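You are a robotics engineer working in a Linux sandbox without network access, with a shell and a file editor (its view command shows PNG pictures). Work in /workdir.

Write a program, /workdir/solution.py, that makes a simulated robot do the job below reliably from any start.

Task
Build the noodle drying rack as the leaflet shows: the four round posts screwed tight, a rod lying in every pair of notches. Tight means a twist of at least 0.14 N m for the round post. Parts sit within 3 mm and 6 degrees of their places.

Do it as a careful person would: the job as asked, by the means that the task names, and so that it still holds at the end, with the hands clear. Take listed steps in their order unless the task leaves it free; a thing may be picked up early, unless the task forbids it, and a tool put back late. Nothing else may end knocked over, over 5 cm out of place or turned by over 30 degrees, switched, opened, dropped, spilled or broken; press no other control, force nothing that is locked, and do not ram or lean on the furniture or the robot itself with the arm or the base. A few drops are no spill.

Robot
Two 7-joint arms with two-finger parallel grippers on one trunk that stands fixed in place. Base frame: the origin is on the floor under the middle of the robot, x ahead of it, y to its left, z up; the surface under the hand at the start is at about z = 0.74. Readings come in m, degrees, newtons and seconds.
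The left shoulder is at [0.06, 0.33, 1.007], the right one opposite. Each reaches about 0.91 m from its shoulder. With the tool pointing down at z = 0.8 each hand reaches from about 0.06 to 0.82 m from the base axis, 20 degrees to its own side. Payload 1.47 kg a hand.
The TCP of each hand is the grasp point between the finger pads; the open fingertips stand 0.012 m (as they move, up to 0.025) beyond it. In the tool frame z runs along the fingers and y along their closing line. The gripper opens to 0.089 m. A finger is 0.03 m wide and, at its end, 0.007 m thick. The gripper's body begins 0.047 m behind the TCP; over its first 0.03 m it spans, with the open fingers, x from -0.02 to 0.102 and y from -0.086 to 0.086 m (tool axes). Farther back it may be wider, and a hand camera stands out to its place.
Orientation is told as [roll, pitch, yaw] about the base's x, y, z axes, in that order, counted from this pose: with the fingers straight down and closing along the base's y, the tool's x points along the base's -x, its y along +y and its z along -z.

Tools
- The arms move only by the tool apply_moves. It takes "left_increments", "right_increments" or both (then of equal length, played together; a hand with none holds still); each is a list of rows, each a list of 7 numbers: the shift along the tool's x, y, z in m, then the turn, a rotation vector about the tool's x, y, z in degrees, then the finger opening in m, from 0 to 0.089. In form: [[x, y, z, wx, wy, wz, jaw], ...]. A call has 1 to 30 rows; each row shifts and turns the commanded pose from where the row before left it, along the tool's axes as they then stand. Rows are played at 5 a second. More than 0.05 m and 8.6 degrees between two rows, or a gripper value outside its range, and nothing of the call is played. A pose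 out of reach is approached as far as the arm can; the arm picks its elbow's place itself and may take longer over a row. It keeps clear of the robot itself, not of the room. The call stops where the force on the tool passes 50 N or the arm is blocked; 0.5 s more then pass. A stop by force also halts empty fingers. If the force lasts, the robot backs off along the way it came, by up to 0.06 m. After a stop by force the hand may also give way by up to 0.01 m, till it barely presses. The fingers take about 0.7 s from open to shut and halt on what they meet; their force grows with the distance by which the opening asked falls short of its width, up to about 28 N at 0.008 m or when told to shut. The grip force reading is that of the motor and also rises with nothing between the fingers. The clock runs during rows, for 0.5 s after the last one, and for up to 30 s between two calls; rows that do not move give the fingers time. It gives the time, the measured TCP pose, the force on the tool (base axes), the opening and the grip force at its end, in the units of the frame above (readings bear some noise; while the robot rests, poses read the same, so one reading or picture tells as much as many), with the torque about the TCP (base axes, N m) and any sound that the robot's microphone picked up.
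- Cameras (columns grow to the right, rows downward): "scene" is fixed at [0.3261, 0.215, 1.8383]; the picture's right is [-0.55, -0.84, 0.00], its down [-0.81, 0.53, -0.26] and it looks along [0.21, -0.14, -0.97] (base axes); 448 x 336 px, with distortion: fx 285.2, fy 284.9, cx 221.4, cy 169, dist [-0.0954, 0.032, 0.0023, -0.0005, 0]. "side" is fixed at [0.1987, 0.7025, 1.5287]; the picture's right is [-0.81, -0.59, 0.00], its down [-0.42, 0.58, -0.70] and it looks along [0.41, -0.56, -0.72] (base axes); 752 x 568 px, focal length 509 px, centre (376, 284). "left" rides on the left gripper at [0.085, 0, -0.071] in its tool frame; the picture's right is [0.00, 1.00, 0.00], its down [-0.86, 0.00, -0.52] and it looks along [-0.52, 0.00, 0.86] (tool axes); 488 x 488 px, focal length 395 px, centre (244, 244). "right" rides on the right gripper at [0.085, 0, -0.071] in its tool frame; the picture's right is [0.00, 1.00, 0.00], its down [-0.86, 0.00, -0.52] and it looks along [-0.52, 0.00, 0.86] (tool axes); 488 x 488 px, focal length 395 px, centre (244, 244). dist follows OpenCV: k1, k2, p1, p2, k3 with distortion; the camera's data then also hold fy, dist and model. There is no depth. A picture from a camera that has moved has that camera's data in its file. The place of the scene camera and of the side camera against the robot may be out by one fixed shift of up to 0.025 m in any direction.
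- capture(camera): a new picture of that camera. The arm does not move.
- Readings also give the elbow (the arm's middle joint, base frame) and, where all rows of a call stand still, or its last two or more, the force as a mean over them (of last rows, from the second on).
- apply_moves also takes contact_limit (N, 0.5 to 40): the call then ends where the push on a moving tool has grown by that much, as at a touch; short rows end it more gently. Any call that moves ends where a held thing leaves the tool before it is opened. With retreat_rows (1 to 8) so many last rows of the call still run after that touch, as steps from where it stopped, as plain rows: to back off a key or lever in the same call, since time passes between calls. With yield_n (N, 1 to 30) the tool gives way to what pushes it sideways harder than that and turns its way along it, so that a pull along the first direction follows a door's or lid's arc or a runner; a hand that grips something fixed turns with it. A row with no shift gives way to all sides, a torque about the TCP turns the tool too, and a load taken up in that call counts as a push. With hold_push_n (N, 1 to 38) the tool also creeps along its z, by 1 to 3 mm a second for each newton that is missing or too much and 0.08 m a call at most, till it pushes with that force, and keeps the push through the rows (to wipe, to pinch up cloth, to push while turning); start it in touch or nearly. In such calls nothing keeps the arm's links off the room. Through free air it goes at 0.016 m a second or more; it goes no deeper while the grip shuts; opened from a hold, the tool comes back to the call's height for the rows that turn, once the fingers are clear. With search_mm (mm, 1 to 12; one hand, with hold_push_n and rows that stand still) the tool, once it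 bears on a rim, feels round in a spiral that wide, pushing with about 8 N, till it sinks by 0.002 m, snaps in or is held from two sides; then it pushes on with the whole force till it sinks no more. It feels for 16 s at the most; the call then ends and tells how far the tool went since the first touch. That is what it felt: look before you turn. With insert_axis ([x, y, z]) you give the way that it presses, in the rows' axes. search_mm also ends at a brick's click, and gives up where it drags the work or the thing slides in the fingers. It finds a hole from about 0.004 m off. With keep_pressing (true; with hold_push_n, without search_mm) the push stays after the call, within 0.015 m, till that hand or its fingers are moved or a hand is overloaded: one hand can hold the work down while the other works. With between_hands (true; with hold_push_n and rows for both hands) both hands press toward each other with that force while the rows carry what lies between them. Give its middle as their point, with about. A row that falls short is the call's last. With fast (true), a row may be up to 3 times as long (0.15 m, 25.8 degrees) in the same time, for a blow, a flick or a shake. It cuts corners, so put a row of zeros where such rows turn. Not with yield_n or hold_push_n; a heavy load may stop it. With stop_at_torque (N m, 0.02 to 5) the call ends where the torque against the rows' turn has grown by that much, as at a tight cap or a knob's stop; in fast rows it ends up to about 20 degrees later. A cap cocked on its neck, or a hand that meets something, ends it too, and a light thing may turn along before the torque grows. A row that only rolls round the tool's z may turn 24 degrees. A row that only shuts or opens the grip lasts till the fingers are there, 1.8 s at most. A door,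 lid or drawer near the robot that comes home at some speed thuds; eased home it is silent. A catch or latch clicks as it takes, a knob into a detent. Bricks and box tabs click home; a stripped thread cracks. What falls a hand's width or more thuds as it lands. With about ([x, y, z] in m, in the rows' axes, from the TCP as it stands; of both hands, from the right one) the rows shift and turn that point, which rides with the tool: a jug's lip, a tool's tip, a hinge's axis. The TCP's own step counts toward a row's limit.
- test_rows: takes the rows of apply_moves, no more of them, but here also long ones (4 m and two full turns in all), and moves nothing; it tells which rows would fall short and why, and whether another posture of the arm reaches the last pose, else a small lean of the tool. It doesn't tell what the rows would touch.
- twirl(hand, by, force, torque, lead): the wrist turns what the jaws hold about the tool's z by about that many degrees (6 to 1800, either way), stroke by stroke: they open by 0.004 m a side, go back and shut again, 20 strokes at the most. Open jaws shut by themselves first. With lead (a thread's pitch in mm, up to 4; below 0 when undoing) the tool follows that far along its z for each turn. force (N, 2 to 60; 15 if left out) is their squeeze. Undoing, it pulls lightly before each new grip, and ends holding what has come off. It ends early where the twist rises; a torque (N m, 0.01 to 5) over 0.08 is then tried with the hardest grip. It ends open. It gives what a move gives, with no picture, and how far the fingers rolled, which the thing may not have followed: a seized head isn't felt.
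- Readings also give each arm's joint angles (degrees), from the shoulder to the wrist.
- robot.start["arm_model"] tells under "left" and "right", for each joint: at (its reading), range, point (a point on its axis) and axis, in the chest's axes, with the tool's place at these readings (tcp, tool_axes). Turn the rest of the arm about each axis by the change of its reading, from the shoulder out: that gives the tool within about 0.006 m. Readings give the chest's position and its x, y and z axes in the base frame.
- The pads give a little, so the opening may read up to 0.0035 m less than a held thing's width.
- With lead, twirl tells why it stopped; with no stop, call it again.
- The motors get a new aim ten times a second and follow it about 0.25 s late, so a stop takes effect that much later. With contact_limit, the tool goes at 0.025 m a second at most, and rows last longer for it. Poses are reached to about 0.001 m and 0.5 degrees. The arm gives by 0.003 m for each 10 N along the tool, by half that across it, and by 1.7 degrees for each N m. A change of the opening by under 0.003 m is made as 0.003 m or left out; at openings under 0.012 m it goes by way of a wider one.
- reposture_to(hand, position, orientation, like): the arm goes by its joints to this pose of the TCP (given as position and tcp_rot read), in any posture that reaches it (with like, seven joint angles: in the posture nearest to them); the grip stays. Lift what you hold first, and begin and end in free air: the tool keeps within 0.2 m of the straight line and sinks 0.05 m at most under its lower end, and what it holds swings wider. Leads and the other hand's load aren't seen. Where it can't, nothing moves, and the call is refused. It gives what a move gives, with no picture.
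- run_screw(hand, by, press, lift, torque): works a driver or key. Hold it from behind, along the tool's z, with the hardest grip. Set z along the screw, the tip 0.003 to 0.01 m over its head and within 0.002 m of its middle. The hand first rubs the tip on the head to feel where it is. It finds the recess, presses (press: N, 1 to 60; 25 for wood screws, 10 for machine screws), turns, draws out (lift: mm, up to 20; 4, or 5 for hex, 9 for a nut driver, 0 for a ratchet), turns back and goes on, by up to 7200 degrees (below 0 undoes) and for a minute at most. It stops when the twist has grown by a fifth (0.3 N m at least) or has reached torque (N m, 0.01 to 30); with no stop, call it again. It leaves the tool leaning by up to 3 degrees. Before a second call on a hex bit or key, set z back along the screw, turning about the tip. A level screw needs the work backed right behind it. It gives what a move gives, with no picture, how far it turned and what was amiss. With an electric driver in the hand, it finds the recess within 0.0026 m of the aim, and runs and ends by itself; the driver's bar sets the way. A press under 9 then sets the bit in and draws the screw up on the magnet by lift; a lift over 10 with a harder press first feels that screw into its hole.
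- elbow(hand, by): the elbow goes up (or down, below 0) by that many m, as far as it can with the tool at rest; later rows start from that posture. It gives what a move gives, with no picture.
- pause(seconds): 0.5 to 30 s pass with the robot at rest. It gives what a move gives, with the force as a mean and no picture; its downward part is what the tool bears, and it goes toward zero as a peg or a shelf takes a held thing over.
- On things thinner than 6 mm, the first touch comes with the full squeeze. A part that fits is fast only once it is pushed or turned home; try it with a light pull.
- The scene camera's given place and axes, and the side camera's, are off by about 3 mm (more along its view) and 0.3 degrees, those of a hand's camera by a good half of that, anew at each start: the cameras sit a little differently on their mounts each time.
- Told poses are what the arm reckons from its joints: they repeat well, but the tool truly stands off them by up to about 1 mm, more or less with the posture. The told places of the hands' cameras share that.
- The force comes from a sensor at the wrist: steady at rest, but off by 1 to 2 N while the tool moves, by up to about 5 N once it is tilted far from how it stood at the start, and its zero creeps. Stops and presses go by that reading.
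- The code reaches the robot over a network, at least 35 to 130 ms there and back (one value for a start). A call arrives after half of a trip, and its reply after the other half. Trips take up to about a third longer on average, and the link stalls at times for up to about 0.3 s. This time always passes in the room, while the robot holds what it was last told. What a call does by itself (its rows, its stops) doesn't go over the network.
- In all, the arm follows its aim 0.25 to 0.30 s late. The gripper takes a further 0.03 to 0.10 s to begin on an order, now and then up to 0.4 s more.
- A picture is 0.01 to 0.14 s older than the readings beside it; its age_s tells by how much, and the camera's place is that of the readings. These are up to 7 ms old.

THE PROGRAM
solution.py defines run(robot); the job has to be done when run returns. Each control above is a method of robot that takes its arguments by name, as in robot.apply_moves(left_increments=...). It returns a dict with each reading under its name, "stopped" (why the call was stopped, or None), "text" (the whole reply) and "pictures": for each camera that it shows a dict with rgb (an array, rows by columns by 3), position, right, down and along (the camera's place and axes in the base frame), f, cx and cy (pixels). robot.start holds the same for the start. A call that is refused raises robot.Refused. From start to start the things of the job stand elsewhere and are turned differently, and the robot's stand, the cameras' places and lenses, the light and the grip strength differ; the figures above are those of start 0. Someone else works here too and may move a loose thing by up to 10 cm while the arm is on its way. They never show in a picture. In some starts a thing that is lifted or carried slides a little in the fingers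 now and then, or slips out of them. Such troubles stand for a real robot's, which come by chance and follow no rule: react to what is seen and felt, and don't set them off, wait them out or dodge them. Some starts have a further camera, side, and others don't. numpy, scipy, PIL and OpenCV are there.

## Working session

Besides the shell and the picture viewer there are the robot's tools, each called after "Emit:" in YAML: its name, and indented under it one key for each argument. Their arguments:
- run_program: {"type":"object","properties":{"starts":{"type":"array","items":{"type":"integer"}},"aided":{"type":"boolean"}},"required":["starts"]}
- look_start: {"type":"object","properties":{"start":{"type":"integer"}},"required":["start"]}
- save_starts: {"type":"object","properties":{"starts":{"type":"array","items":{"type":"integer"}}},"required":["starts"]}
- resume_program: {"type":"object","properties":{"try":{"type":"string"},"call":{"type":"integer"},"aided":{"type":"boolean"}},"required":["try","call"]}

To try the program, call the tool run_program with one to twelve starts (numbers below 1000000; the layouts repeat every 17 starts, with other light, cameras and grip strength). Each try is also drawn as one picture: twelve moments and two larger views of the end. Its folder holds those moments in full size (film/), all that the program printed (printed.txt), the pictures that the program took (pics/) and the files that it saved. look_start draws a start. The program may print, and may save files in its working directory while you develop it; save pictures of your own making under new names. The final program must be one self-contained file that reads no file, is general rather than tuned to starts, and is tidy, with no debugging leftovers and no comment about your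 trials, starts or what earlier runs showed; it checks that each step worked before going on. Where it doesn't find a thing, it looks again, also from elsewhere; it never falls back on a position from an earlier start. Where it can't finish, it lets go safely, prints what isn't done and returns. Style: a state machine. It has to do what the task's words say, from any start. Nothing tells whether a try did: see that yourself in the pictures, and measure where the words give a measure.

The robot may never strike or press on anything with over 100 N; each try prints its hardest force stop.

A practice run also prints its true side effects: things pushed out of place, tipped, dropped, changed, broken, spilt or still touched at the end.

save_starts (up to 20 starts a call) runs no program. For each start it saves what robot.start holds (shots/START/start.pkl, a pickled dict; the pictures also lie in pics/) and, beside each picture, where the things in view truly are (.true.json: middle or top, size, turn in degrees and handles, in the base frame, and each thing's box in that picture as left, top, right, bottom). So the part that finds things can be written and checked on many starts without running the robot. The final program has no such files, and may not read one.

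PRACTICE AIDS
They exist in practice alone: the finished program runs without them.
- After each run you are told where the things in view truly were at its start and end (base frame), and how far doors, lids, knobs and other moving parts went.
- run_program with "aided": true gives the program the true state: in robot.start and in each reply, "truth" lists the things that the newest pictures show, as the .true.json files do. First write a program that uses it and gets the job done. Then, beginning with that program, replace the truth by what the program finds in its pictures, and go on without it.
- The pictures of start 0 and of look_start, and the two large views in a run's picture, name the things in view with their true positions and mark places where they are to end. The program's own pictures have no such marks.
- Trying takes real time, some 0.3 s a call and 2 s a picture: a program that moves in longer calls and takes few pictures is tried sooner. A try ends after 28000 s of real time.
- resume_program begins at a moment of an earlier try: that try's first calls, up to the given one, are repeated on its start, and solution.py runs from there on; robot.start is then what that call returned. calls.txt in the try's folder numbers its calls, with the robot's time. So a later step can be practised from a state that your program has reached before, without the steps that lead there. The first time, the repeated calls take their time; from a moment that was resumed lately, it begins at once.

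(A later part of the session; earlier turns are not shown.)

```bash
cd /workdir; cat src/c_vision.py src/c2_search.py
```

```text
# ---------------------------------------------------------------- measuring in pictures

FAINT_EDGE = 0.03       # change of brightness per pixel, as a share of the brightness
TABLE_TONE = np.array([1.255, 1.0, 0.715])
Fit = namedtuple("Fit", "motion score seen mount")


def edge_field(image):
    """Colour gradients as a doubled-angle vector field, so that an edge's sign does not matter."""
    gx, gy = (cv2.Sobel(image, cv2.CV_32F, *order, scale=0.125) for order in ((1, 0), (0, 1)))
    return np.dstack([(gx * gx - gy * gy).mean(2), (2 * gx * gy).mean(2)])


def material(colour):
    """Which colours are those of plain wood, and which those of the red-brown rails."""
    red, green, blue = np.moveaxis(colour + 1.0, -1, 0)
    warmth, redness = (red - blue) / (red + blue), (red - green) / (red + green)
    warm = (warmth > 0.12) & (redness > 0.24 * warmth)
    return warm & (redness <= 0.56 * warmth), warm & (redness > 0.56 * warmth)


def white_balance(pictures):
    """Gains that give the table top, the commonest warm colour, its usual tone."""
    colours = np.concatenate([picture["rgb"][:280:4, ::4].reshape(-1, 3) for picture in pictures]) + 1.0
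    ratios = colours / colours[:, 1:2]
    warmth = ratios[:, 0] / ratios[:, 2]
    return TABLE_TONE / np.median(ratios[warmth > np.median(warmth) * 0.9], 0)


def saturated(squared_contrast, faint=FAINT_EDGE):
    squared_contrast = np.maximum(squared_contrast, 0.0)
    return squared_contrast / (squared_contrast + faint ** 2)


def sampled(image, pixels):
    pixels = pixels.astype(np.float32)
    return cv2.remap(image, pixels[..., 0], pixels[..., 1], cv2.INTER_LINEAR, borderMode=cv2.BORDER_REPLICATE)


class View:
    """A hand camera's picture, with its place and with what the hand itself hides."""

    def __init__(self, picture, in_hand, mount, balance):
        axes = np.column_stack([picture["right"], picture["down"], picture["along"]])
        self.pose = pose(picture["position"], Rotation.from_matrix(axes).as_matrix()) @ mount
        self.focal, self.centre = picture["f"], np.array([picture["cx"], picture["cy"]]) - 0.5
        self.colour = (picture["rgb"] * balance).astype(np.float32)
        self.in_hand = in_hand
        doubled = cv2.resize(self.colour, None, fx=2, fy=2, interpolation=cv2.INTER_CUBIC)
        self.field = 4 * edge_field(cv2.GaussianBlur(doubled, (0, 0), 1.3))
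        self.light = cv2.GaussianBlur(self.colour.mean(2), (0, 0), 3) + 20

    def project(self, points):
        local = carried(inverse(self.pose), points)
        return self.centre + self.focal * local[..., :2] / np.maximum(local[..., 2:], 1e-3)

    def covers(self, pixels, border=4):
        return np.all((pixels > border) & (pixels < np.array(self.light.shape[::-1]) - 1 - border), -1)

    def unhidden(self, points, parts, margin):
        free = np.ones(len(points), bool)
        for part in parts:
            frame = inverse(part.pose)
            free[free] = ~part.shape.hides(carried(frame, self.pose[:3, 3]), carried(frame, points[free]), margin)
        return free

    def silhouette(self, parts):
        """A mask of the pixels that show `parts`, with their rims."""
        mask = np.zeros(self.light.shape, np.uint8)
        for part in parts:
            balls = part.balls()
            depths = carried(inverse(self.pose), balls[:, :3])[:, 2]
            for pixel, radius, depth in zip(self.project(balls[:, :3]), balls[:, 3], depths):
                if depth > 0.05:
                    cv2.circle(mask, np.rint(pixel).astype(int).tolist(), int(self.focal * (radius + 0.002) / depth + 1.5), 1, -1)
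        return mask

    def outline(self, parts, others):
        """Visible edge points of `parts` in the room, and the edges' normals in the picture."""
        points, directions = [], []
        for part in parts:
            local, along = part.shape.outline(carried(inverse(part.pose), self.pose[:3, 3]))
            points.append(carried(part.pose, local))
            directions.append(along @ part.pose[:3, :3].T)
        points, directions = np.concatenate(points), np.concatenate(directions)
        run = self.project(points + 1e-3 * directions) - self.project(points)
        keep = self.covers(self.project(points)) & (length(run) > 0.15)
        keep[keep] = self.unhidden(points[keep], parts, -0.0003)
        keep[keep] = self.unhidden(points[keep], self.in_hand, 0.002)
        keep[keep] = self.unhidden(points[keep], others, 0.0002)
        return points[keep], unit(run[keep]) @ np.array([[0.0, 1.0], [-1.0, 0.0]])

    def contrast(self, pixels, normals, offsets):
        """Squared contrast of edges along `normals`, at `offsets` pixels from `pixels`."""
        field = sampled(self.field, 2 * (pixels[:, None] + offsets[:, None] * normals[:, None]) + 0.5)
        nx, ny = normals.T[..., None]
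        return (field[..., 0] * (nx * nx - ny * ny) + field[..., 1] * 2 * nx * ny) / sampled(self.light, pixels[:, None]) ** 2


def small_motion(values, frame):
    """A shift (m) and a turn (degrees) along the axes of `frame` and about its origin."""
    return frame @ pose(values[:3], turn(values[3:6])) @ inverse(frame)


def edge_peaks(contrast, offsets):
    """Strength and exact offset of the local maxima along each row of `contrast`."""
    level = np.sqrt(np.maximum(contrast, 0.0))
    before, after = np.roll(level, 1, 1), np.roll(level, -1, 1)
    is_peak = (level > before) & (level >= after)
    is_peak[:, [0, -1]] = False
    shift = 0.5 * (after - before) / np.maximum(2 * level - before - after, 1e-9)
    return saturated(contrast) * is_peak, offsets + np.clip(shift, -0.5, 0.5) * (offsets[1] - offsets[0])


def best_guess(strength, offsets, slopes):
    """Of many trial motions, in units of the spread, the one that lays the outline on most edges."""
    random = np.random.default_rng(0)
    best = np.zeros(slopes.shape[1])
    rows = np.arange(len(slopes))[::1 + len(slopes) // 300]
    for scale, blur in ((1.0, 1.6), (0.35, 1.0)):
        width = blur / (offsets[1] - offsets[0])
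        reach = np.arange(-int(3 * width), int(3 * width) + 1)
        near = np.max([np.roll(strength[rows], k, 1) * np.exp(-0.5 * (k / width) ** 2) for k in reach], 0)
        trials = best + scale * np.vstack([0 * best, random.normal(size=(3000, len(best)))])
        columns = np.rint((trials @ slopes[rows].T - offsets[0]) / (offsets[1] - offsets[0])).astype(int)
        merit = near[np.arange(len(rows)), np.clip(columns, 0, len(offsets) - 1)].mean(1)
        best = trials[np.argmax(merit - 0.004 * np.sum(trials ** 2, 1))]
    return best


def fit(parts, views, others, frame, spread, within=np.inf, mount_spread=None):
    """The rigid motion of `parts` that best lays their outlines on the edges in `views`.

    `spread` gives the expected shifts and turns along the axes of `frame`; only edges `within` that distance
    of its origin count.  With `mount_spread` the camera's place on the hand is fitted as well.
    """
    spread = np.concatenate([spread, np.zeros(6) if mount_spread is None else mount_spread])
    free = np.flatnonzero(spread)
    state = np.zeros(len(free))

    def motions(values):
        full = np.zeros(12)
        full[free] = values * spread[free]
        return small_motion(full[:6], frame), small_motion(full[6:], np.eye(4))

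    def pixels_at(values, view, points):
        motion, mount = motions(values)
        return view.project(carried(view.pose @ inverse(view.pose @ mount) @ motion, points))

    score, seen = 0.0, 0
    for searching in (True, False, False):
        motion = motions(state)[0]
        moved = [Part(part.shape, motion @ part.pose) for part in parts]
        samples = []
        for view in views:
            points, normals = view.outline(moved, others)
            points = carried(inverse(motion), points)
            close = length(points - frame[:3, 3]) < within
            if close.sum() >= 8:
                points, normals = points[close], normals[close]
                pixels = pixels_at(state, view, points)
                slopes = [np.sum((pixels_at(state + 0.01 * step, view, points) - pixels) * normals, 1) / 0.01
                          for step in np.eye(len(free))]
                samples.append((view, pixels, normals, np.column_stack(slopes)))
        if not samples:
            return Fit(np.eye(4), 0.0, 0, np.eye(4))
        slopes = np.concatenate([sample[3] for sample in samples])
        span = np.clip(np.ceil(2.5 * length(slopes).max()), 6, 60) if searching else 6
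        offsets = np.arange(-span, span + 0.1, 0.5)
        strength, place = edge_peaks(np.concatenate([view.contrast(pixels, normals, offsets)
                                                     for view, pixels, normals, _ in samples]), offsets)
        change = best_guess(strength, offsets, slopes) if searching else np.zeros(len(free))
        rows = np.arange(len(slopes))
        for tolerance in (2.0, 1.5, 1.2, 1.0, 0.8, 0.8):
            support = strength * np.exp(-0.5 * ((place - (slopes @ change)[:, None]) / tolerance) ** 2)
            choice = support.argmax(1)
            weight = support[rows, choice]
            weighted = slopes.T * weight / 1.5 ** 2
            change = np.linalg.solve(weighted @ slopes + np.eye(len(free)), weighted @ place[rows, choice] - state)
        state, score, seen = state + change, weight.mean(), len(rows)
    motion, mount = motions(state)
    return Fit(motion, score, seen, mount)


# ---------------------------------------------------------------- searching the table

CELL = 0.002
FEATURES = ("upright", "wood", "red wood")
LYING = np.array([[0.0, 0.0, 1.0], [0.0, -1.0, 0.0], [1.0, 0.0, 0.0]])     # z along the table, x up

# How a part can rest: its axes, the height of its origin over what carries it, and the headings to try.
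Rest = namedtuple("Rest", "rotation height headings")
STANDING = {SQUARE_POST: Rest(np.eye(3), TENON, range(0, 90, 10)), ROUND_POST: Rest(np.eye(3), 0.0, [0])}
RESTS = {BASE: [Rest(np.eye(3), BASE_TOP - TABLE, np.arange(0, 180, 1.5))],
         SQUARE_POST: [STANDING[SQUARE_POST], Rest(LYING, 0.011, range(0, 360, 4))],
         ROUND_POST: [STANDING[ROUND_POST], Rest(LYING, 0.011, range(0, 360, 4))],
         RAIL: [Rest(LYING, 0.0, range(0, 180, 3)), Rest(LYING @ turn(Z, 90), 0.011, range(0, 360, 3)),
                Rest(LYING @ turn(Z, 180), 0.025, range(0, 180, 3))],
         ROD: [Rest(LYING, 0.012, np.arange(0, 180, 1.5))]}


def leaning_rests(shape):
    """The ways in which a part can lie with one end propped up on something."""
    span = np.ptp(shape.balls[:, 2])
    lifts = np.arange(0.018, 0.47 * span, 0.018)
    for rest, lift in itertools.product(RESTS[shape], [*lifts, *-lifts] if shape in STANDING else lifts):
        if rest is not STANDING.get(shape):
            rotation = turn(Y, np.degrees(np.arcsin(lift / span))) @ rest.rotation
            yield Rest(rotation, -np.min(shape.edges[:, 0] @ rotation[2]), np.arange(0, 360, rest.headings[1]))


def spread_out(items, count):
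    return items[np.linspace(0, len(items) - 1, count).astype(int)]


def mean_at(maps, offsets):
    """For every cell, the mean of the maps' values at their offsets from that cell."""
    total = np.zeros_like(maps[0])
    rows, columns = total.shape
    for values, (i, j) in zip(maps, np.rint(offsets[:, :2] / CELL).astype(int)):
        source = values[max(i, 0):rows + min(i, 0), max(j, 0):columns + min(j, 0)]
        total[max(-i, 0):rows - max(i, 0), max(-j, 0):columns - max(j, 0)] += source
    return total / len(maps)


class Survey:
    """Several views laid onto level planes, to look for resting parts where none of the `known` ones is."""

    grid = np.dstack(np.meshgrid(np.arange(0.24, 0.96, CELL), np.arange(-0.76, 0.76, CELL), indexing="ij"))

    def __init__(self, views, known=()):
        self.views = views
        self.unexplained = [1 - view.silhouette(known) for view in views]
        self.levels, self.maps = {}, {}

    def layers(self, height):
        """For each view: the cells it spans, its colours there and where they count."""
        points = np.dstack([self.grid, np.full(self.grid.shape[:2], height)])
        for view, unexplained in zip(self.views, self.unexplained):
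            coarse = points[::4, ::4]
            valid = view.covers(view.project(coarse), 6)
            valid[valid] = view.unhidden(coarse[valid], view.in_hand, 0.003)
            if valid.sum() > 20:
                cells = tuple(slice(4 * index.min(), 4 * index.max() + 1) for index in np.nonzero(valid))
                pixels = view.project(points[cells])
                valid = np.kron(valid, np.ones((4, 4), np.uint8))[cells]
                valid = cv2.erode(valid, np.ones((3, 3))) * view.covers(pixels) * sampled(unexplained, pixels)
                yield view, cells, sampled(cv2.GaussianBlur(view.colour, (0, 0), 0.8), pixels), valid

    def colours(self, height):
        total, count = np.zeros((*self.grid.shape[:2], 3)), np.zeros(self.grid.shape[:2])
        for _, cells, colour, valid in self.layers(height):
            total[cells] += colour * valid[..., None]
            count[cells] += valid
        return total / np.maximum(count, 1)[..., None]

    def evidence(self, level, kind):
        """How well the views agree at a height (cm) on one of the FEATURES or on a level edge's heading."""
        if level not in self.levels:
            total, count = np.zeros((*self.grid.shape[:2], 5), np.float32), np.zeros(self.grid.shape[:2], np.float32)
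            for view, cells, colour, valid in self.layers(level / 100):
                field = edge_field(colour) / (cv2.GaussianBlur(colour.mean(2), (0, 0), 2)[..., None] + 20) ** 2
                field = unit(field) * saturated(length(field), 1.5 * FAINT_EDGE)[..., None]
                away = 2 * np.radians(heading(self.grid[cells] - view.pose[:2, 3]))
                upright = field[..., 0] * np.cos(away) - field[..., 1] * np.sin(away)
                total[cells] += np.dstack([upright, *material(colour), field]) * valid[..., None]
                count[cells] += valid
            self.levels[level] = total / (count[..., None] + 0.3)
        if (level, kind) not in self.maps:
            weights = np.eye(5)[FEATURES.index(kind)] if kind in FEATURES else np.array([0, 0, 0, *toward(-2 * kind)[:2]])
            agreement = np.maximum(self.levels[level] @ weights.astype(np.float32), 0.0)
            self.maps[level, kind] = cv2.GaussianBlur(agreement, (0, 0), 0.7)
        return self.maps[level, kind]

    def support(self, points, kinds, height):
        """For a part's origin over every cell, the mean evidence at its `points`."""
        maps = [self.evidence(round(100 * (height + point[2])), kind) for point, kind in zip(points, kinds)]
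        return mean_at(maps, points)

    def candidates(self, shape, rest, floor, count):
        """The likeliest poses of `shape` resting in this way on something at height `floor`."""
        above = rest.rotation.T @ (3.0 * Z + 0.001 * X)
        points, directions = shape.outline(above)
        keep = ~shape.hides(above, points, -0.0003) & (np.abs(directions @ rest.rotation[2]) < 0.5)
        points, directions = points[keep] @ rest.rotation.T, directions[keep] @ rest.rotation.T
        groups = [np.flatnonzero((np.abs(directions[:, 0]) > 0.7) == lengthwise) for lengthwise in (True, False)]
        chosen = np.concatenate([spread_out(group, size) for group, size in zip(groups, (40, 24))])
        corners = np.array(list(itertools.product((-0.011, 0.011), (-0.011, 0.011), np.arange(0.01, POST, 0.02))))
        inside = spread_out(shape.balls[shape.balls[:, 3] > 0.005, :3], 9) @ rest.rotation.T
        height = floor + rest.height
        best, best_heading = np.zeros((2, *self.grid.shape[:2]), np.float32)
        for angle in rest.headings:
            headings = 15 * (np.rint((heading(directions[chosen]) + angle) / 15).astype(int) % 12)
            total = self.support(points[chosen] @ turn(Z, angle).T, headings, height)
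            if rest is STANDING[SQUARE_POST]:
                total = 0.35 * total + self.support(corners @ turn(Z, angle).T, itertools.repeat("upright"), height)
            total *= self.support(inside @ turn(Z, angle).T, itertools.repeat(FEATURES[1 + (shape is RAIL)]), height)
            best_heading[total > best] = angle
            best = np.maximum(best, total)
        peaks = np.argwhere((best == cv2.dilate(best, np.ones((9, 9)))) & (best > 0.08))
        peaks = peaks[np.argsort(-best[tuple(peaks.T)])[:count]]
        return [Part(shape, pose([*self.grid[i, j], height], turn(Z, best_heading[i, j]) @ rest.rotation))
                for i, j in peaks]


def has_its_colour(part, views, others):
    """Whether the part's place mostly shows the colour that the part has."""
    right = []
    for view in views:
        balls = part.balls()[part.shape.balls[:, 3] > 0.005]
        points = balls[:, :3] + balls[:, 3:] * unit(view.pose[:3, 3] - balls[:, :3])
        points = points[view.covers(view.project(points))]
        points = points[view.unhidden(points, view.in_hand + others, 0.002)]
        if len(points):
            right.extend(material(sampled(view.colour, view.project(points)[None])[0])[part.shape is RAIL])
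    return np.mean(right or [0]) > 0.6


def overlap(a, b):
    """How deep two parts reach into each other (below zero: the gap between them)."""
    first, second = a.balls(), b.balls()
    return (first[:, 3:] + second[:, 3] - length(first[:, None, :3] - second[:, :3])).max()
```

```bash
cd /workdir; cat src/d_arm.py src/e_scene.py
```

```text
# ---------------------------------------------------------------- the arms

SHOULDERS = {"left": np.array([0.06, 0.33, 1.007]), "right": np.array([0.06, -0.33, 1.007])}
CAMERA = np.array([0.085, 0.0, -0.071])
JAW_OPEN = 0.089
MAX_ROWS = 30
TOUCH = 4.0             # newtons
MAX_STRETCH = 0.638
MAX_WRIST_TURN = 125.0


class Halted(Exception):
    """A move that should have gone through free air did not get there."""


class Arm:
    """One arm with its camera: moves along straight lines and keeps its latest readings."""

    def __init__(self, robot, name):
        self.robot, self.name = robot, name
        self.reading = robot.start
        self.jaw = min(self.read("width"), JAW_OPEN)
        self.side = 1 if name == "left" else -1
        self.shoulder = SHOULDERS[name]
        self.mount, self.balance = np.eye(4), np.ones(3)
        self.load = None        # the part in the fingers, with its pose in the tool frame
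        self.aim = self.pose    # the commanded pose, from which the rows count

    def read(self, key):
        return self.reading[f"{self.name}_{key}"]

    @property
    def pose(self):
        attitude = Rotation.from_euler("xyz", self.read("tcp_rot"), degrees=True).as_matrix()
        return pose(self.read("position"), attitude @ FINGERS_DOWN)

    def bearing(self, point):
        return heading(np.asarray(point) - self.shoulder)

    def stretch(self, tool):
        """Distance from the shoulder to the wrist when the tool stands at `tool`."""
        along = tool[..., :3, 2]
        reach = tool[..., :3, 3] - 0.247 * along - self.shoulder
        ahead = np.sum(reach * along, -1)
        return np.hypot(ahead, length(reach - ahead[..., None] * along) - 0.076)

    def wrist_turn(self, tool):
        """Roughly how far the last joint is from the middle of its range."""
        return wrapped(yaw_of(tool) - self.bearing(tool[..., :3, 3] - 0.247 * tool[..., :3, 2]) - 180.0)

    def effort(self, tool):
        """How awkward a tool pose is; infinite where the arm cannot take it."""
        stretch, wrist, lean = self.stretch(tool), np.abs(self.wrist_turn(tool)), length(lean_of(tool))
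        cost = (np.maximum(stretch - 0.59, 0.0) / 0.03) ** 2 + (wrist / 90.0) ** 2 + (lean / 22.0) ** 2 + lean / 40.0
        return np.where((stretch < MAX_STRETCH) & (wrist < MAX_WRIST_TURN) & (lean < 62.0), cost, np.inf)

    def within_reach(self, tool):
        """The pose, drawn toward the shoulder as far as it takes to reach it."""
        for _ in range(60):
            if self.stretch(tool) < MAX_STRETCH:
                break
            tool = shifted(tool, -0.004 * toward(self.bearing(tool[:3, 3])))
        return tool

    def overhead(self, camera):
        """The tool pose that puts the camera at this point, looking nearly straight down."""
        outward = self.bearing(camera) / 2
        rotation = hand_rotation(180.0 + outward, 28.0 * toward(outward))
        return self.within_reach(pose(camera - rotation @ CAMERA, rotation))

    def path(self, goals, step, sweep):
        """Poses from here through `goals`; the hand turns the way its last joint allows."""
        poses, start = [], self.aim
        wound = self.side * self.read("joint angles")[6]
        wound += wrapped(self.wrist_turn(start) - wound)
        for goal in goals:
            yaw, lean, shift = yaw_of(start), lean_of(start), goal[:3, 3] - start[:3, 3]
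            spin, swing = wrapped(yaw_of(goal) - yaw), lean_of(goal) - lean
            if abs(spin) > 10.0 or length(shift) > 0.1:
                spin += 360.0 * round((self.wrist_turn(goal) - wound - spin) / 360.0)
            count = int(np.ceil(max(length(shift) / step, (abs(spin) + length(swing)) / sweep, 1.0)))
            poses += [pose(start[:3, 3] + share * shift, hand_rotation(yaw + share * spin, lean + share * swing))
                      for share in np.arange(1, count + 1) / count]
            start, wound = goal, wound + spin + wrapped(self.wrist_turn(goal) - wound - spin)
        return poses

    def rows(self, poses):
        """Increments through `poses`, rounded as the robot rounds them, and the pose that they lead to."""
        rows, aim = [], self.aim
        for goal in poses:
            change = inverse(aim) @ goal
            shift, spin = np.round(change[:3, 3], 4), np.round(rotation_vector(change[:3, :3]), 1)
            rows.append([*shift.tolist(), *spin.tolist(), round(float(self.jaw), 4)])
            aim = aim @ pose(shift, turn(spin))
        return rows, aim

    def can_follow(self, goals):
        rows, _ = self.rows(self.path(goals, 0.5, 60.0))
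        reply = self.robot.test_rows(**{f"{self.name}_increments": rows[:MAX_ROWS]})
        return f"{self.name} hand would fall short" not in reply

    def play(self, poses, **options):
        """Goes through `poses`, a row each; returns why it was stopped, or None."""
        for batch in np.array_split(poses, int(np.ceil(len(poses) / MAX_ROWS))):
            rows, aim = self.rows(batch)
            self.reading = self.robot.apply_moves(**{f"{self.name}_increments": rows}, **options)
            error = inverse(aim) @ self.pose
            on_course = length(error[:3, 3]) < 0.003
            if self.reading["stopped"] or "hold_push_n" in options or not (on_course or options):
                trust = 1.0
            else:       # the readings scatter about the commanded pose, so they only slowly correct it
                trust = on_course * min(0.25 + 2.0 * length((aim - self.aim)[:3, 3]), 0.8)
            self.aim = aim @ pose(trust * error[:3, 3], turn(rotation_vector(error[:3, :3]), trust))
            if self.reading["stopped"]:
                break
        return self.reading["stopped"]

    def follow(self, poses):
        """Goes through `poses` in free air."""
        stopped = self.play(poses)
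        if not stopped and length(self.pose[:3, 3] - poses[-1][:3, 3]) > 0.004:
            stopped = self.play(self.path(poses[-1:], 0.015, 5.0))
        if stopped or length(self.pose[:3, 3] - poses[-1][:3, 3]) > 0.008:
            raise Halted(stopped or "the arm fell short")

    def move(self, *goals, step=0.02):
        self.follow(self.path(goals, step, 7.5))

    def rise(self, by):
        self.follow([self.within_reach(tool) for tool in self.path([shifted(self.aim, by * Z)], 0.012, 7.5)])

    def feel_through(self, *goals, force=TOUCH, step=0.004):
        """Goes slowly through `goals` or up to the first touch; tells whether it was stopped."""
        return bool(self.play(self.path(goals, step, 2.0), contact_limit=force))

    def set_jaw(self, opening):
        self.jaw = opening
        self.play([self.aim])

    def snapshot(self):
        """A picture, and the things at the hand that stand in its way."""
        in_hand = [fingers(self.pose, self.read("width"))]
        if self.load:
            in_hand.append(Part(self.load.shape, self.pose @ self.load.pose))
        return self.robot.capture(camera=self.name)["pictures"][self.name], in_hand

    def view(self, snapshot=None):
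        return View(*(snapshot or self.snapshot()), self.mount, self.balance)


# ---------------------------------------------------------------- what is where

STOCK = {RAIL: 4, ROD: 8, ROUND_POST: 4, SQUARE_POST: 4}
GOOD_FIT, FAIR_FIT = 0.45, 0.35
THREAD, PITCH = 0.0042, 0.001       # a round post slides onto its stud up to THREAD above its seat


class Slot:
    """A place on the rack; `entry` is how far above it a part first meets what holds it."""

    def __init__(self, step, shape, place, entry, supports=()):
        self.step, self.shape, self.place, self.entry, self.supports = step, shape, place, entry, supports
        self.part, self.tight, self.approved, self.attempts = None, False, False, 0

    def fill(self, part):
        self.part, self.tight, self.approved = part, False, False

    @property
    def done(self):
        return self.part is not None and (self.tight or self.shape is not ROUND_POST)

    def __str__(self):
        return f"step {self.step}, {self.shape.name} at {np.round(self.place[:3, 3], 3).tolist()} on the base"


def rack_slots():
    """The places of all parts, by the steps of the leaflet (step 1 is the base itself)."""
    slots, holders = [], [[]] * 4
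    for step, shape, level in ((2, SQUARE_POST, 0.0), (5, ROUND_POST, POST + RAIL_BODY)):
        into, onto = (TENON, STUD) if shape is SQUARE_POST else (STUD - RAIL_BODY, PIN)
        posts = [Slot(step, shape, pose((x, y, level)), into, below) for (x, y), below in zip(HOLES, holders)]
        rails = [Slot(step + 1, RAIL, pose((pair[0].place[0, 3], 0.0, level + POST), turn(Z, 90) @ LYING), onto, pair)
                 for pair in (posts[:2], posts[2:])]
        rods = [Slot(step + 2, ROD, pose((0.0, y, level + POST + RAIL_BODY + ROD_RADIUS), LYING), 0.009, rails)
                for y in NOTCHES]
        slots, holders = slots + posts + rails + rods, [[post] for post in posts]
    return slots


class Ground:
    """Heights of the table, the trays and other things, taken from their colours."""

    def __init__(self, views, base, parts):
        parts = [part for part in parts if np.min(part.balls() @ (0, 0, 1, -1)) > (TABLE + TRAY) / 2]
        colour = Survey(views, parts).colours((TABLE + TRAY) / 2)
        wooden = np.logical_or(*material(colour)).astype(np.uint8)
        edge = int(np.median(np.argmax(cv2.erode(wooden, np.ones((9, 1))), 0))) - 4
        self.edge = Survey.grid[max(edge, 0), 0, 0]
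        on_base = outside_base(base.pose, np.dstack([Survey.grid, wooden])) < 0.006
        other = ((wooden == 0) & ~on_base & (Survey.grid[..., 0] > self.edge + 0.004)).astype(np.uint8)
        other = cv2.morphologyEx(other, cv2.MORPH_CLOSE, np.ones((3, 3)))
        count, labels = cv2.connectedComponents(cv2.morphologyEx(other, cv2.MORPH_OPEN, np.ones((21, 21))))
        laden = {labels[self.cells(part.middle)] for part in parts}
        self.heights = np.full(labels.shape, TABLE, np.float32)
        for label in range(1, count):
            patch = (labels == label).astype(np.uint8)
            corners = cv2.minAreaRect(cv2.findNonZero(patch))
            if label in laden:
                cv2.fillConvexPoly(self.heights, np.rint(cv2.boxPoints(corners)).astype(np.int32), TRAY)
            else:
                patch = cv2.morphologyEx(cv2.dilate(patch, np.ones((31, 31))) * other, cv2.MORPH_CLOSE, np.ones((13, 13)))
                depth = cv2.distanceTransform(patch, cv2.DIST_L2, 3) * CELL
                patch = (patch > 0) & (self.heights == TABLE)
                self.heights[patch] = TABLE + np.minimum(0.02 + 1.5 * depth[patch], 0.2)
        self.room = cv2.distanceTransform((self.heights < TABLE + 0.001).astype(np.uint8), cv2.DIST_L2, 3) * CELL

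    @staticmethod
    def cells(points):
        index = np.rint((np.asarray(points)[..., :2] - Survey.grid[0, 0]) / CELL).astype(int)
        return tuple(np.moveaxis(np.clip(index, 0, np.array(Survey.grid.shape[:2]) - 1), -1, 0))


def outside_base(base, points):
    """How far points lie outside the outline of the base at pose `base`."""
    return np.max(np.abs(carried(inverse(base), points)[..., :2]) - BASE_HALF, -1)


class Scene:
    """The base, the parts on it and the loose ones, kept up to date from pictures."""

    def __init__(self):
        self.base, self.ground = None, None
        self.slots, self.loose = rack_slots(), []
        self.holders = np.zeros((0, 4))      # cups, pegs and cradles on the trays, as balls
        self.mirages = []                    # matches that a closer look did not bear out

    def rack(self):
        return [self.base] + [slot.part for slot in self.slots if slot.part]

    def others(self, *parts):
        return [part for part in self.rack() + self.loose if part not in parts]

    def missing(self, shape):
        return STOCK[shape] - sum(part.shape is shape for part in self.others())

    def height(self, points):
        on_base = outside_base(self.base.pose, points) < 0.003
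        return np.maximum(self.ground.heights[Ground.cells(points)], BASE_TOP * on_base)

    def obstacles(self, *but):
        return np.vstack([self.holders] + [part.balls() for part in self.others(self.base, *but)])

    def open_space(self, *but):
        """For every cell of the ground, how far around it is level and bare."""
        heights = self.height(np.dstack([Survey.grid, self.ground.heights])).astype(np.float32)
        bare = (cv2.morphologyEx(heights, cv2.MORPH_GRADIENT, np.ones((3, 3))) < 0.002) & (heights < BASE_TOP + 0.001)
        bare &= Survey.grid[..., 0] > self.ground.edge
        bare[Ground.cells(self.obstacles(*but))] = False
        return cv2.distanceTransform(bare.astype(np.uint8), cv2.DIST_L2, 3) * CELL

    def headroom(self, tool, opening):
        """How far the hand stays above the ground."""
        corners = carried(tool, hand_corners(opening))
        return np.min(corners[:, 2] - self.height(corners))

    def clearance(self, tool, opening, obstacles, load=None):
        """The smallest gap between the hand, with what it holds, and everything else; the ground may come closer."""
        gap = min(hand_gap(hand_boxes(opening), tool, obstacles), self.headroom(tool, opening) + 0.003)
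        return min(gap, self.part_clearance(Part(load.shape, tool @ load.pose), obstacles)) if load else gap

    def part_clearance(self, part, obstacles):
        balls = part.balls()[::2]
        gaps = length(balls[:, None, :3] - obstacles[:, :3]) - balls[:, 3:] - obstacles[:, 3]
        return min(gaps.min(initial=1.0), np.min(balls[:, 2] - balls[:, 3] - self.height(balls[:, :3])))

    def target(self, slot):
        """Where the slot's part belongs, going by the parts that carry it."""
        place = self.base.pose @ slot.place
        supports = [support.part for support in slot.supports if support.part]
        if not supports:
            return place
        if slot.shape is ROD:
            points = [min(carried(rail.pose, [(RAIL_BODY, 0, notch) for notch in NOTCHES]),
                          key=lambda point: length(point - place[:3, 3])) for rail in supports]
        else:
            points = [carried(post.pose, (0, 0, POST + 0.02)) for post in supports]
        shift = (np.mean(points, 0) - place[:3, 3]) * (1, 1, 0)
        if slot.shape is ROD:
            shift -= place[:3, 2] * (shift @ place[:3, 2])
        if len(points) == 2:
            place = turned(place, place[:3, 3], Z, wrapped(heading(points[1] - points[0]) - heading(place[:3, 2]), 180))
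        return shifted(place, shift)

    def in_place(self, slot, part, slack=0.0):
        """Whether the part sits in the slot, with a margin for what pictures cannot tell."""
        place = self.base.pose @ slot.place
        offset = part.middle - Part(slot.shape, place).middle
        if slot.shape is ROUND_POST:
            offset[2] -= np.clip(offset[2], 0.0, THREAD)
        tilt = abs(wrapped(angle_between(part.pose[:3, 2], place[:3, 2]), 180))
        tilt = max(tilt, angle_between(part.pose[:3, 0], Z)) if slot.shape is RAIL else tilt
        lengthwise = abs(offset @ place[:3, 2]) if slot.shape is ROD else 0.0
        return length(offset[:2]) < 0.0028 + slack and abs(offset[2]) < 0.004 and tilt < 5.0 and lengthwise < 0.0018 + slack

    def measure(self, part, views, shift, spin):
        """Where a resting part is in a close look, if it is near where it was thought to be; else None."""
        spread, others = [shift, shift, 0.0007, 0.4, 0.4, spin], self.others(part)
        found = fit([part], views, others, pose(part.middle), spread)
        result = Part(part.shape, found.motion @ part.pose)
        if found.score < FAIR_FIT or not has_its_colour(result, views, others):
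            return None
        for step in (-0.034, -0.017, 0.017, 0.034) if part.shape is RAIL else ():      # its teeth repeat
            rival = Part(RAIL, result.pose @ pose(step * Z))
            if fit([rival], views, others, pose(rival.middle), spread).score > found.score:
                return None
        return result.pose

    def locate(self, part, views, shift, tilt, least=GOOD_FIT):
        """Fits a part's pose, searching on where the match is a poor one; returns the score, or 0 if not found."""
        roll = 0.0 if part.shape in (ROUND_POST, ROD) else tilt
        vaguest = [0.002, 0.002, 0.0005, 0, 0, 12.0] if part.shape is SQUARE_POST else [0.0005, 0.0005, 0.008, 0, 0, 0]
        best = Fit(np.eye(4), 0.0, 0, None)
        for stage, spread in enumerate(([shift] * 3 + [tilt, tilt, roll], vaguest,
                                        [1.5 * shift] * 3 + [3 * tilt, 3 * tilt, 6 * roll], [0.001] * 3 + [1.0, 1.0, roll])):
            if stage == 0 or stage == 1 and part.shape is ROD or 0.2 < best.score < 0.66:
                trial = Part(part.shape, best.motion @ part.pose)
                found = fit([trial], views, self.others(part), pose(trial.middle, trial.pose[:3, :3]), spread)
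                if found.score > best.score and found.seen > 30:
                    best = found._replace(motion=found.motion @ best.motion)
        moved = Part(part.shape, best.motion @ part.pose)
        if best.score < least or not has_its_colour(moved, views, self.others(part)):
            return 0.0
        part.pose = moved.pose
        return best.score

    def sight_rack(self, views, focus, shift=0.002, spin=0.7, within=np.inf):
        """The motion from where the rack is believed to stand to where these views show it; None if they do not."""
        found = fit(self.rack(), views, self.loose, pose(focus), [shift, shift, 0.0005, 0.0, 0.0, spin], within)
        return found.motion if found.score > FAIR_FIT else None

    def refit_rack(self, views, shift=0.002, spin=0.7):
        """Measures anew where the base stands, with everything on it; tells whether it was seen."""
        motion = self.sight_rack(views, self.base.middle, shift, spin)
        if motion is not None:
            self.move_rack(shifted(motion, (BASE_TOP - (motion @ self.base.pose)[2, 3]) * Z))
        return motion is not None

    def move_rack(self, motion):
        for part in self.rack():
            part.pose = motion @ part.pose

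    def find_base(self, views):
        """Looks for the base all over the table; what stands on it goes along."""
        best = Fit(None, FAIR_FIT, 0, None)
        for guess in Survey(views).candidates(BASE, RESTS[BASE][0], TABLE, 6):
            found = fit([guess], views, [], guess.pose, [0.004, 0.004, 0.0, 0.0, 0.0, 1.5])
            if found.score > best.score:
                best = found._replace(motion=found.motion @ guess.pose)
        if best.motion is None:
            return False
        self.base = self.base or Part(BASE, best.motion)
        flip = pose(rotation=turn(Z, 180 * (best.motion[:3, 0] @ self.base.pose[:3, 0] < 0)))
        self.move_rack(best.motion @ flip @ inverse(self.base.pose))
        return True

    def find_loose(self, views, shape, floors, rests, tries):
        """Adds the best matches for the missing parts of one shape."""
        survey, scored = Survey(views, self.others(self.base)), []
        for floor, rest in itertools.product(floors, rests):
            for guess in survey.candidates(shape, rest, floor, tries * (1 + self.missing(shape))):
                if all(overlap(guess, other) < 0.008 for other in self.others()):
                    score = self.locate(guess, views, 0.003, 1.5)
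                    doubted = any(length(guess.middle - mirage.middle) < 0.008 for mirage in self.mirages)
                    if score > GOOD_FIT + 0.15 * doubted:
                        scored.append((score, guess))
        for _, part in sorted(scored, key=lambda entry: -entry[0]):
            if self.missing(shape) > 0 and all(overlap(part, other) < 0.005 for other in self.others()):
                self.loose.append(part)

    def take_stock(self, views):
        """Keeps the loose parts that are still in place and looks for the others, in likely places first."""
        self.loose = [part for part in self.loose if self.locate(part, views, 0.002, 1.0)]
        for slot in self.slots:         # a part may have dropped right into its place
            if not slot.part and all(support.part for support in slot.supports) and self.missing(slot.shape) > 0:
                part = Part(slot.shape, self.target(slot))
                if self.locate(part, views, 0.0015, 0.7, GOOD_FIT + 0.05) and self.in_place(slot, part) and not self.occupants(slot):
                    slot.fill(part)
        on_rack = sorted({round(slot.part.balls()[:, 2].max() + 0.004, 2) for slot in self.slots
                          if slot.part and slot.shape in (RAIL, ROD)})
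        stages = (([TRAY - 0.001], lambda shape: RESTS[shape][:1], 3),
                  ([TRAY - 0.004, BASE_TOP] + on_rack, RESTS.get, 3),
                  ([TRAY - 0.003, BASE_TOP], leaning_rests, 1))
        for (floors, rests, tries), shape in itertools.product(stages, STOCK):
            if self.missing(shape) > 0:
                self.find_loose(views, shape, floors, rests(shape), tries)

    def review(self, views):
        """Measures the topmost parts of the rack; those that are gone or out of place leave their slots."""
        for slot in reversed(self.slots):
            if slot.part and not any(slot in other.supports for other in self.slots if other.part):
                part, before = slot.part, slot.part.pose
                if not self.locate(part, views, 0.0015, 0.7, FAIR_FIT):
                    print(f"{slot}: not seen there")
                    slot.fill(None)
                elif not slot.tight and not self.in_place(slot, part, 0.0008 * slot.approved):
                    print(f"{slot}: out of place")
                    slot.fill(None)
                    self.loose.append(part)
                else:
                    slot.approved = True
                    part.pose = before if slot.shape in STANDING else part.pose

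    def occupants(self, slot):
        """The loose parts that lie where the slot's part belongs."""
        return [part for part in self.loose if overlap(part, Part(slot.shape, self.target(slot))) > -0.002]

    def note_holders(self):
        """Remembers the cups, pegs and cradles that the parts rest in at the start."""
        for part in self.loose:
            if part.shape in (SQUARE_POST, ROUND_POST) and part.pose[2, 2] > 0.98:
                radius = 0.013 if part.shape is SQUARE_POST else 0.005
                self.holders = np.vstack([self.holders, [*part.pose[:2, 3], TRAY + 0.004, radius]])
            elif part.shape is ROD and part.pose[2, 3] > TRAY + 0.011:
                cradles = carried(part.pose, [(0, 0, -0.11), (0, 0, 0.11)]) - 0.008 * Z
                self.holders = np.vstack([self.holders, np.column_stack([cradles, (0.011, 0.011)])])
```

```bash
cd /workdir; cat src/f_plan.py
```

```text
# ---------------------------------------------------------------- planning

PAD = 0.011             # how far the fingertips reach past the line along which they hold a part
LIFT = 0.035            # the straight way up that frees a part from what holds it
SHALLOW_PAD = -0.0035   # the same for a rail that is to be tipped over an edge
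TIPPING = 55.0
STROKE_STEP = 8
TILTS = (0, 8, -8, 15, -15, 22, -22, 30, -30, 38, -38, 46, -46)

# How a part is held: its width, the opening to approach with, points to hold it by (best first),
# the steps in which the fingers can go round it, and the turns that leave it looking the same.
Handling = namedtuple("Handling", "width opening holds roll_step symmetries")
Plan = namedtuple("Plan", "arm part grip opening goal cost")


def symmetries(roll_step, flips):
    return np.array([pose(rotation=turn(X, flip) @ turn(Z, roll)) for flip in flips for roll in range(0, 360, roll_step)])


POST_HOLDS = [(0, 0, POST - 0.016), (0, 0, POST - 0.028), (0, 0, POST - 0.042)]
HANDLING = {
    SQUARE_POST: Handling(0.022, 0.037, POST_HOLDS, 90, symmetries(90, [0])),
    ROUND_POST: Handling(0.022, 0.037, POST_HOLDS, 15, symmetries(15, [0])),
    RAIL: Handling(0.022, 0.035, [(0.0125, 0, z) for z in (0, 0.034, -0.034)], 90, symmetries(360, [0, 180])),
    ROD: Handling(0.012, 0.021, [(0, 0, z) for z in (0, 0.025, -0.025, 0.05, -0.05, 0.075, -0.075)], 15,
                  symmetries(15, [0, 180]))}


def grasps(scene, part, pad=PAD):
    """Tool poses that hold the part with the fingertips clear of the ground, and a cost for each."""
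    handling = HANDLING[part.shape]
    first_roll = heading(part.pose[2, :2]) + 90.0 if handling.roll_step < 90 else 0.0
    tools, costs = [], []
    for roll in range(0, 360, handling.roll_step):
        closing = part.pose[:3, :3] @ toward(first_roll + roll)
        if abs(closing[2]) > (0.3 if handling.roll_step < 90 else 0.72):
            continue
        for tilt, (rank, hold) in itertools.product(TILTS, enumerate(handling.holds)):
            along = turn(closing, tilt) @ unit(closing * closing[2] - Z)
            tool = pose(carried(part.pose, hold) - (finger_tip(0.0) - pad) * along,
                        np.column_stack([np.cross(closing, along), closing, along]))
            back = max(0.002 - scene.headroom(tool, handling.opening), 0.0) / max(-along[2], 0.1)
            slant = abs(along @ part.pose[:3, 2])
            if (pad - back) * np.sqrt(max(1 - slant ** 2, 0.0)) + 0.015 * slant > min(pad - 0.001, 0.004) and back < 0.015:
                tools.append(shifted(tool, -back * along))
                costs.append(0.3 * rank + 30.0 * back)
    return np.reshape(tools, (-1, 4, 4)), np.array(costs)


def strain(arm, tools):
    return np.maximum(arm.effort(tools), arm.effort(shifted(tools, LIFT * Z)))


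def access(scene, tool, opening, obstacles):
    """The clearance of a hand that comes straight down to `tool`."""
    return min(scene.clearance(shifted(tool, height * Z), opening, obstacles) for height in (0.0, 0.02, 0.05))


def released(tool, shape):
    """The pose that lets go of a part without the lower finger sinking."""
    handling = HANDLING[shape]
    return shifted(tool, abs(tool[2, 1]) * (handling.opening - handling.width) / 2 * Z)


def plans(scene, arms, parts, goals, pad=PAD):
    """Ways to bring one of `parts` to one of the poses `goals`, roomy and easy ones first."""
    tables, totals = [], []
    for part in parts:
        tools, costs = grasps(scene, part, pad)
        apart = max(outside_base(scene.base.pose, part.balls()[:, :3]).min(), 0.0)      # the rack soon shuts in near parts
        for order, arm in enumerate(arms):
            cost = costs + strain(arm, tools) + 0.3 * order + 1.5 * apart + 25.0 * min(apart, 0.12)
            picks = tools[np.isfinite(cost)]
            places = goals @ (inverse(part.pose) @ picks)[:, None]
            total = cost[np.isfinite(cost), None] + strain(arm, places)
            tables += [(arm, part, picks, places, *index) for index in np.argwhere(np.isfinite(total))]
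            totals += total[np.isfinite(total)].tolist()
    obstacles = {part: scene.obstacles(part) for part in parts}

    @functools.lru_cache(maxsize=None)
    def room_to_pick(part, tool):
        tool, opening = np.frombuffer(tool).reshape(4, 4), HANDLING[part.shape].opening
        return min(access(scene, tool, opening, obstacles[part]), hand_gap(hand_boxes(opening)[10:], tool, part.balls()))

    order, tight = np.argsort(totals), []
    for index in order:
        arm, part, picks, places, pick, place = tables[index]
        opening = HANDLING[part.shape].opening
        room = room_to_pick(part, picks[pick].tobytes())
        if room > 0.0005:
            room = min(room, access(scene, released(places[pick, place], part.shape), opening, obstacles[part]))
            plan = Plan(arm, part, inverse(picks[pick]) @ part.pose, opening, goals[place], totals[index])
            if room > 0.003:
                yield plan
            elif room > 0.0005:
                tight.append(plan)
            if tight and totals[index] > tight[0].cost + 2.0:
                yield tight.pop(0)
    yield from tight


def resting_places(scene, part, rotation, near):
    """Poses of the part, with these axes or turned about the vertical, on bare level ground; nearest first."""
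    space, places = scene.open_space(part), []
    spots = Survey.grid[::12, ::12].reshape(-1, 2)
    for angle in range(0, 360, 30):
        axes = turn(Z, angle) @ rotation
        footprint = spots[:, None] + (part.shape.balls[:, :3] @ axes.T)[:, :2]
        room = np.minimum(space[Ground.cells(footprint)].min(1), 0.05)
        for spot, margin in zip(spots[room > 0.022], room[room > 0.022]):
            height = scene.height(np.append(spot, 0.0)) - np.min(part.shape.edges[:, 0] @ axes[2])
            places.append((length(spot - near[:2]) - 8.0 * margin, pose([*spot, height], axes)))
    return [place for _, place in sorted(places, key=lambda entry: entry[0])]


def rail_roll(rail):
    return angle_between(rail[:3, 0], Z)


def detours(scene, arms, part, goals=None):
    """Ways to lay a part on a bare spot, from where it can go to one of `goals`; a rail on its side is tipped up."""
    variants = HANDLING[part.shape].symmetries[::max(1, 90 // HANDLING[part.shape].roll_step // 2)]
    if part.shape is RAIL and rail_roll(part.pose) > 60.0:
        roll = 90.0 * round(rail_roll(part.pose) / 90.0) - TIPPING
        places = resting_places(scene, part, LYING @ turn(Z, roll), part.middle)[:400:2]
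        if places:
            yield from plans(scene, arms, [part], (np.array(places)[:, None] @ variants).reshape(-1, 4, 4), SHALLOW_PAD)
        return
    for place in resting_places(scene, part, LYING, (part.middle + scene.base.middle) / 2)[:420:7]:
        start, part.pose = part.pose, place
        useful = goals is None or next(plans(scene, arms, [part], goals), None)
        part.pose = start
        if useful:
            yield from itertools.islice(plans(scene, arms, [part], place @ variants), 2)


def come_to_rest(shape, where):
    """Where a part ends up that is let go at this pose: a rail that leans on an edge falls over."""
    if shape is not RAIL:
        return where
    corners = carried(where, RAIL.edges[:, 0])
    fall = rail_roll(where) - 90.0 * np.floor((rail_roll(where) + 10.0) / 90.0)
    return turned(where, corners[corners[:, 2].argmin()], unit(np.cross(where[:3, 0], Z)), fall)


def route(scene, arm, goal, step):
    """Poses from here to `goal`, by the lowest way over the things in between."""
    start, obstacles = arm.aim, scene.obstacles()
    opening = round(arm.read("width"), 3)
    wanted = min(0.015, *(scene.clearance(end, opening, obstacles, arm.load) - 0.002 for end in (start, goal)))
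    best, best_gap = None, -np.inf
    for height in (0.0, *np.arange(max(start[2, 3], goal[2, 3]), 1.2, 0.025)):
        corners = [shifted(end, (height - end[2, 3]) * Z) for end in (start, goal) if height > end[2, 3] + 0.002]
        poses = arm.path([corner for corner in corners for _ in range(2)] + [goal], step, 7.5)
        poses = [arm.within_reach(tool) for tool in poses[:-1]] + [goal]
        gap = min(scene.clearance(tool, opening, obstacles, arm.load) for tool in poses)
        if gap > best_gap + 0.001:
            best, best_gap = poses, gap
        if gap > wanted:
            break
    return best


def strokes(scene, arm, post):
    """The tool poses of the longest easy stroke that screws the standing round post down."""
    hold, obstacles = carried(post.pose, POST_HOLDS[0]), scene.obstacles(post)
    opening, outward = HANDLING[ROUND_POST].opening, arm.bearing(hold)
    best, best_merit = [], -np.inf
    for lean in TILTS[:1] + TILTS[1::2]:
        rotation = hand_rotation(180.0 + outward, lean * toward(outward))
        middle = pose(hold - (finger_tip(0.0) - PAD) * rotation[:, 2], rotation)

        def usable(tool):
            return np.isfinite(arm.effort(shifted(tool, 0.015 * Z))) and scene.clearance(tool, opening, obstacles) > 0.003

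        halves = [list(itertools.takewhile(usable, (turned(middle, hold, Z, way * angle) for angle in range(first, 101, STROKE_STEP))))
                  for way, first in ((1, 0), (-1, STROKE_STEP))]
        stroke = halves[0][::-1] + halves[1] if halves[0] else []
        if len(stroke) > 3 and len(stroke) - 0.45 * lean > best_merit:
            best, best_merit = stroke, len(stroke) - 0.45 * lean
    return best


PUSH_OPENING = 0.07
Push = namedtuple("Push", "arm tools base")


def awkwardness(scene, arms, bases):
    """For each pose of the base, how hard its top places are for the arms that have the parts at hand."""
    total = np.zeros(len(bases))
    for slot in scene.slots[10:]:
        stock = [part.middle for part in scene.loose if part.shape is slot.shape] or [scene.base.middle]
        arm = min(arms, key=lambda arm: length(arm.shoulder - np.mean(stock, 0)))
        tools, costs = grasps(scene, Part(slot.shape, scene.base.pose @ slot.place))
        tools = bases[:, None] @ (inverse(scene.base.pose) @ tools[costs < 0.2])
        total += np.minimum(strain(arm, tools).min(1), 25.0)
    return total


def base_room(scene, base):
    """The margin that the base at this pose keeps from the table's edge, the trays and loose parts."""
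    rim = carried(base, BASE.edges[:, 0])
    parts = np.vstack([part.balls() for part in scene.loose] + [[0, 0, 0, 0]])
    return min(rim[:, 0].min() - scene.ground.edge + 0.015, scene.ground.room[Ground.cells(rim)].min() - 0.012,
               np.min(outside_base(base, parts[:, :3]) - parts[:, 3]) - 0.025)


def pushes(scene, arms):
    """Ways to slide the base, with two fingertips on one side, to where the rack is easier to build."""
    base, slides = scene.base.pose, []
    room = min(base_room(scene, base) - 0.001, 0.0)
    for side, slant, distance, spin in itertools.product(range(4), (-18, -9, 0, 9, 18), np.arange(0.02, 0.13, 0.01),
                                                         (-14, -7, 0, 7, 14)):
        depth, width = np.roll(BASE_HALF, side)
        inward, along = base[:3, :3] @ toward(90 * side), base[:3, :3] @ toward(90 * side + 90)
        # where on that side a push gives this motion, for a plate that rubs evenly all over
        offset = -(0.1 ** 2 * np.radians(spin) / distance + depth * toward(slant)[1]) / toward(slant)[0]
        steps = [turned(shifted(base, share * distance * turn(Z, slant + share * spin / 2) @ inward),
                        base[:3, 3] + share * distance * turn(Z, slant + share * spin / 2) @ inward, Z, share * spin)
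                 for share in np.linspace(0.0, 1.0, 5)]
        if abs(offset) < width - 0.055 and all(base_room(scene, step) > room for step in steps[:0:-1]):
            slides.append((base[:3, 3] - depth * inward + offset * along, inward, steps, 10 * distance + 0.03 * abs(spin)))
    costs = awkwardness(scene, arms, np.array([slide[2][-1] for slide in slides] + [base]))
    costs[:-1] += [slide[3] + 5.0 for slide in slides]
    obstacles = scene.obstacles()
    for index in itertools.takewhile(lambda index: index < len(slides), np.argsort(costs)):
        contact, inward, steps, _ = slides[index]
        for lean, arm, flip in itertools.product((0, 10, 18, 25, 32, 38), arms, (0, 180)):
            rotation = hand_rotation(heading(inward) + flip, -lean * inward)
            low = max(scene.height(contact - 0.03 * inward), TABLE) + 0.006
            corner = contact - (BASE_TOP - low) * (np.tan(np.radians(lean)) * inward + Z)
            tool = pose(corner - finger_tip(PUSH_OPENING) * rotation[:, 2] - 0.015 * (turn(np.cross(Z, inward), lean) @ inward),
                        rotation)
            tools = [shifted(tool, -0.014 * inward)] + [step @ inverse(base) @ tool for step in steps]
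            if np.isfinite(strain(arm, np.array(tools))).all() and access(scene, tools[0], PUSH_OPENING, obstacles) > 0.004 \
                    and all(hand_gap(hand_boxes(PUSH_OPENING), tool, obstacles) > 0.004 for tool in tools):
                yield Push(arm, tools, steps[-1])
                break
```

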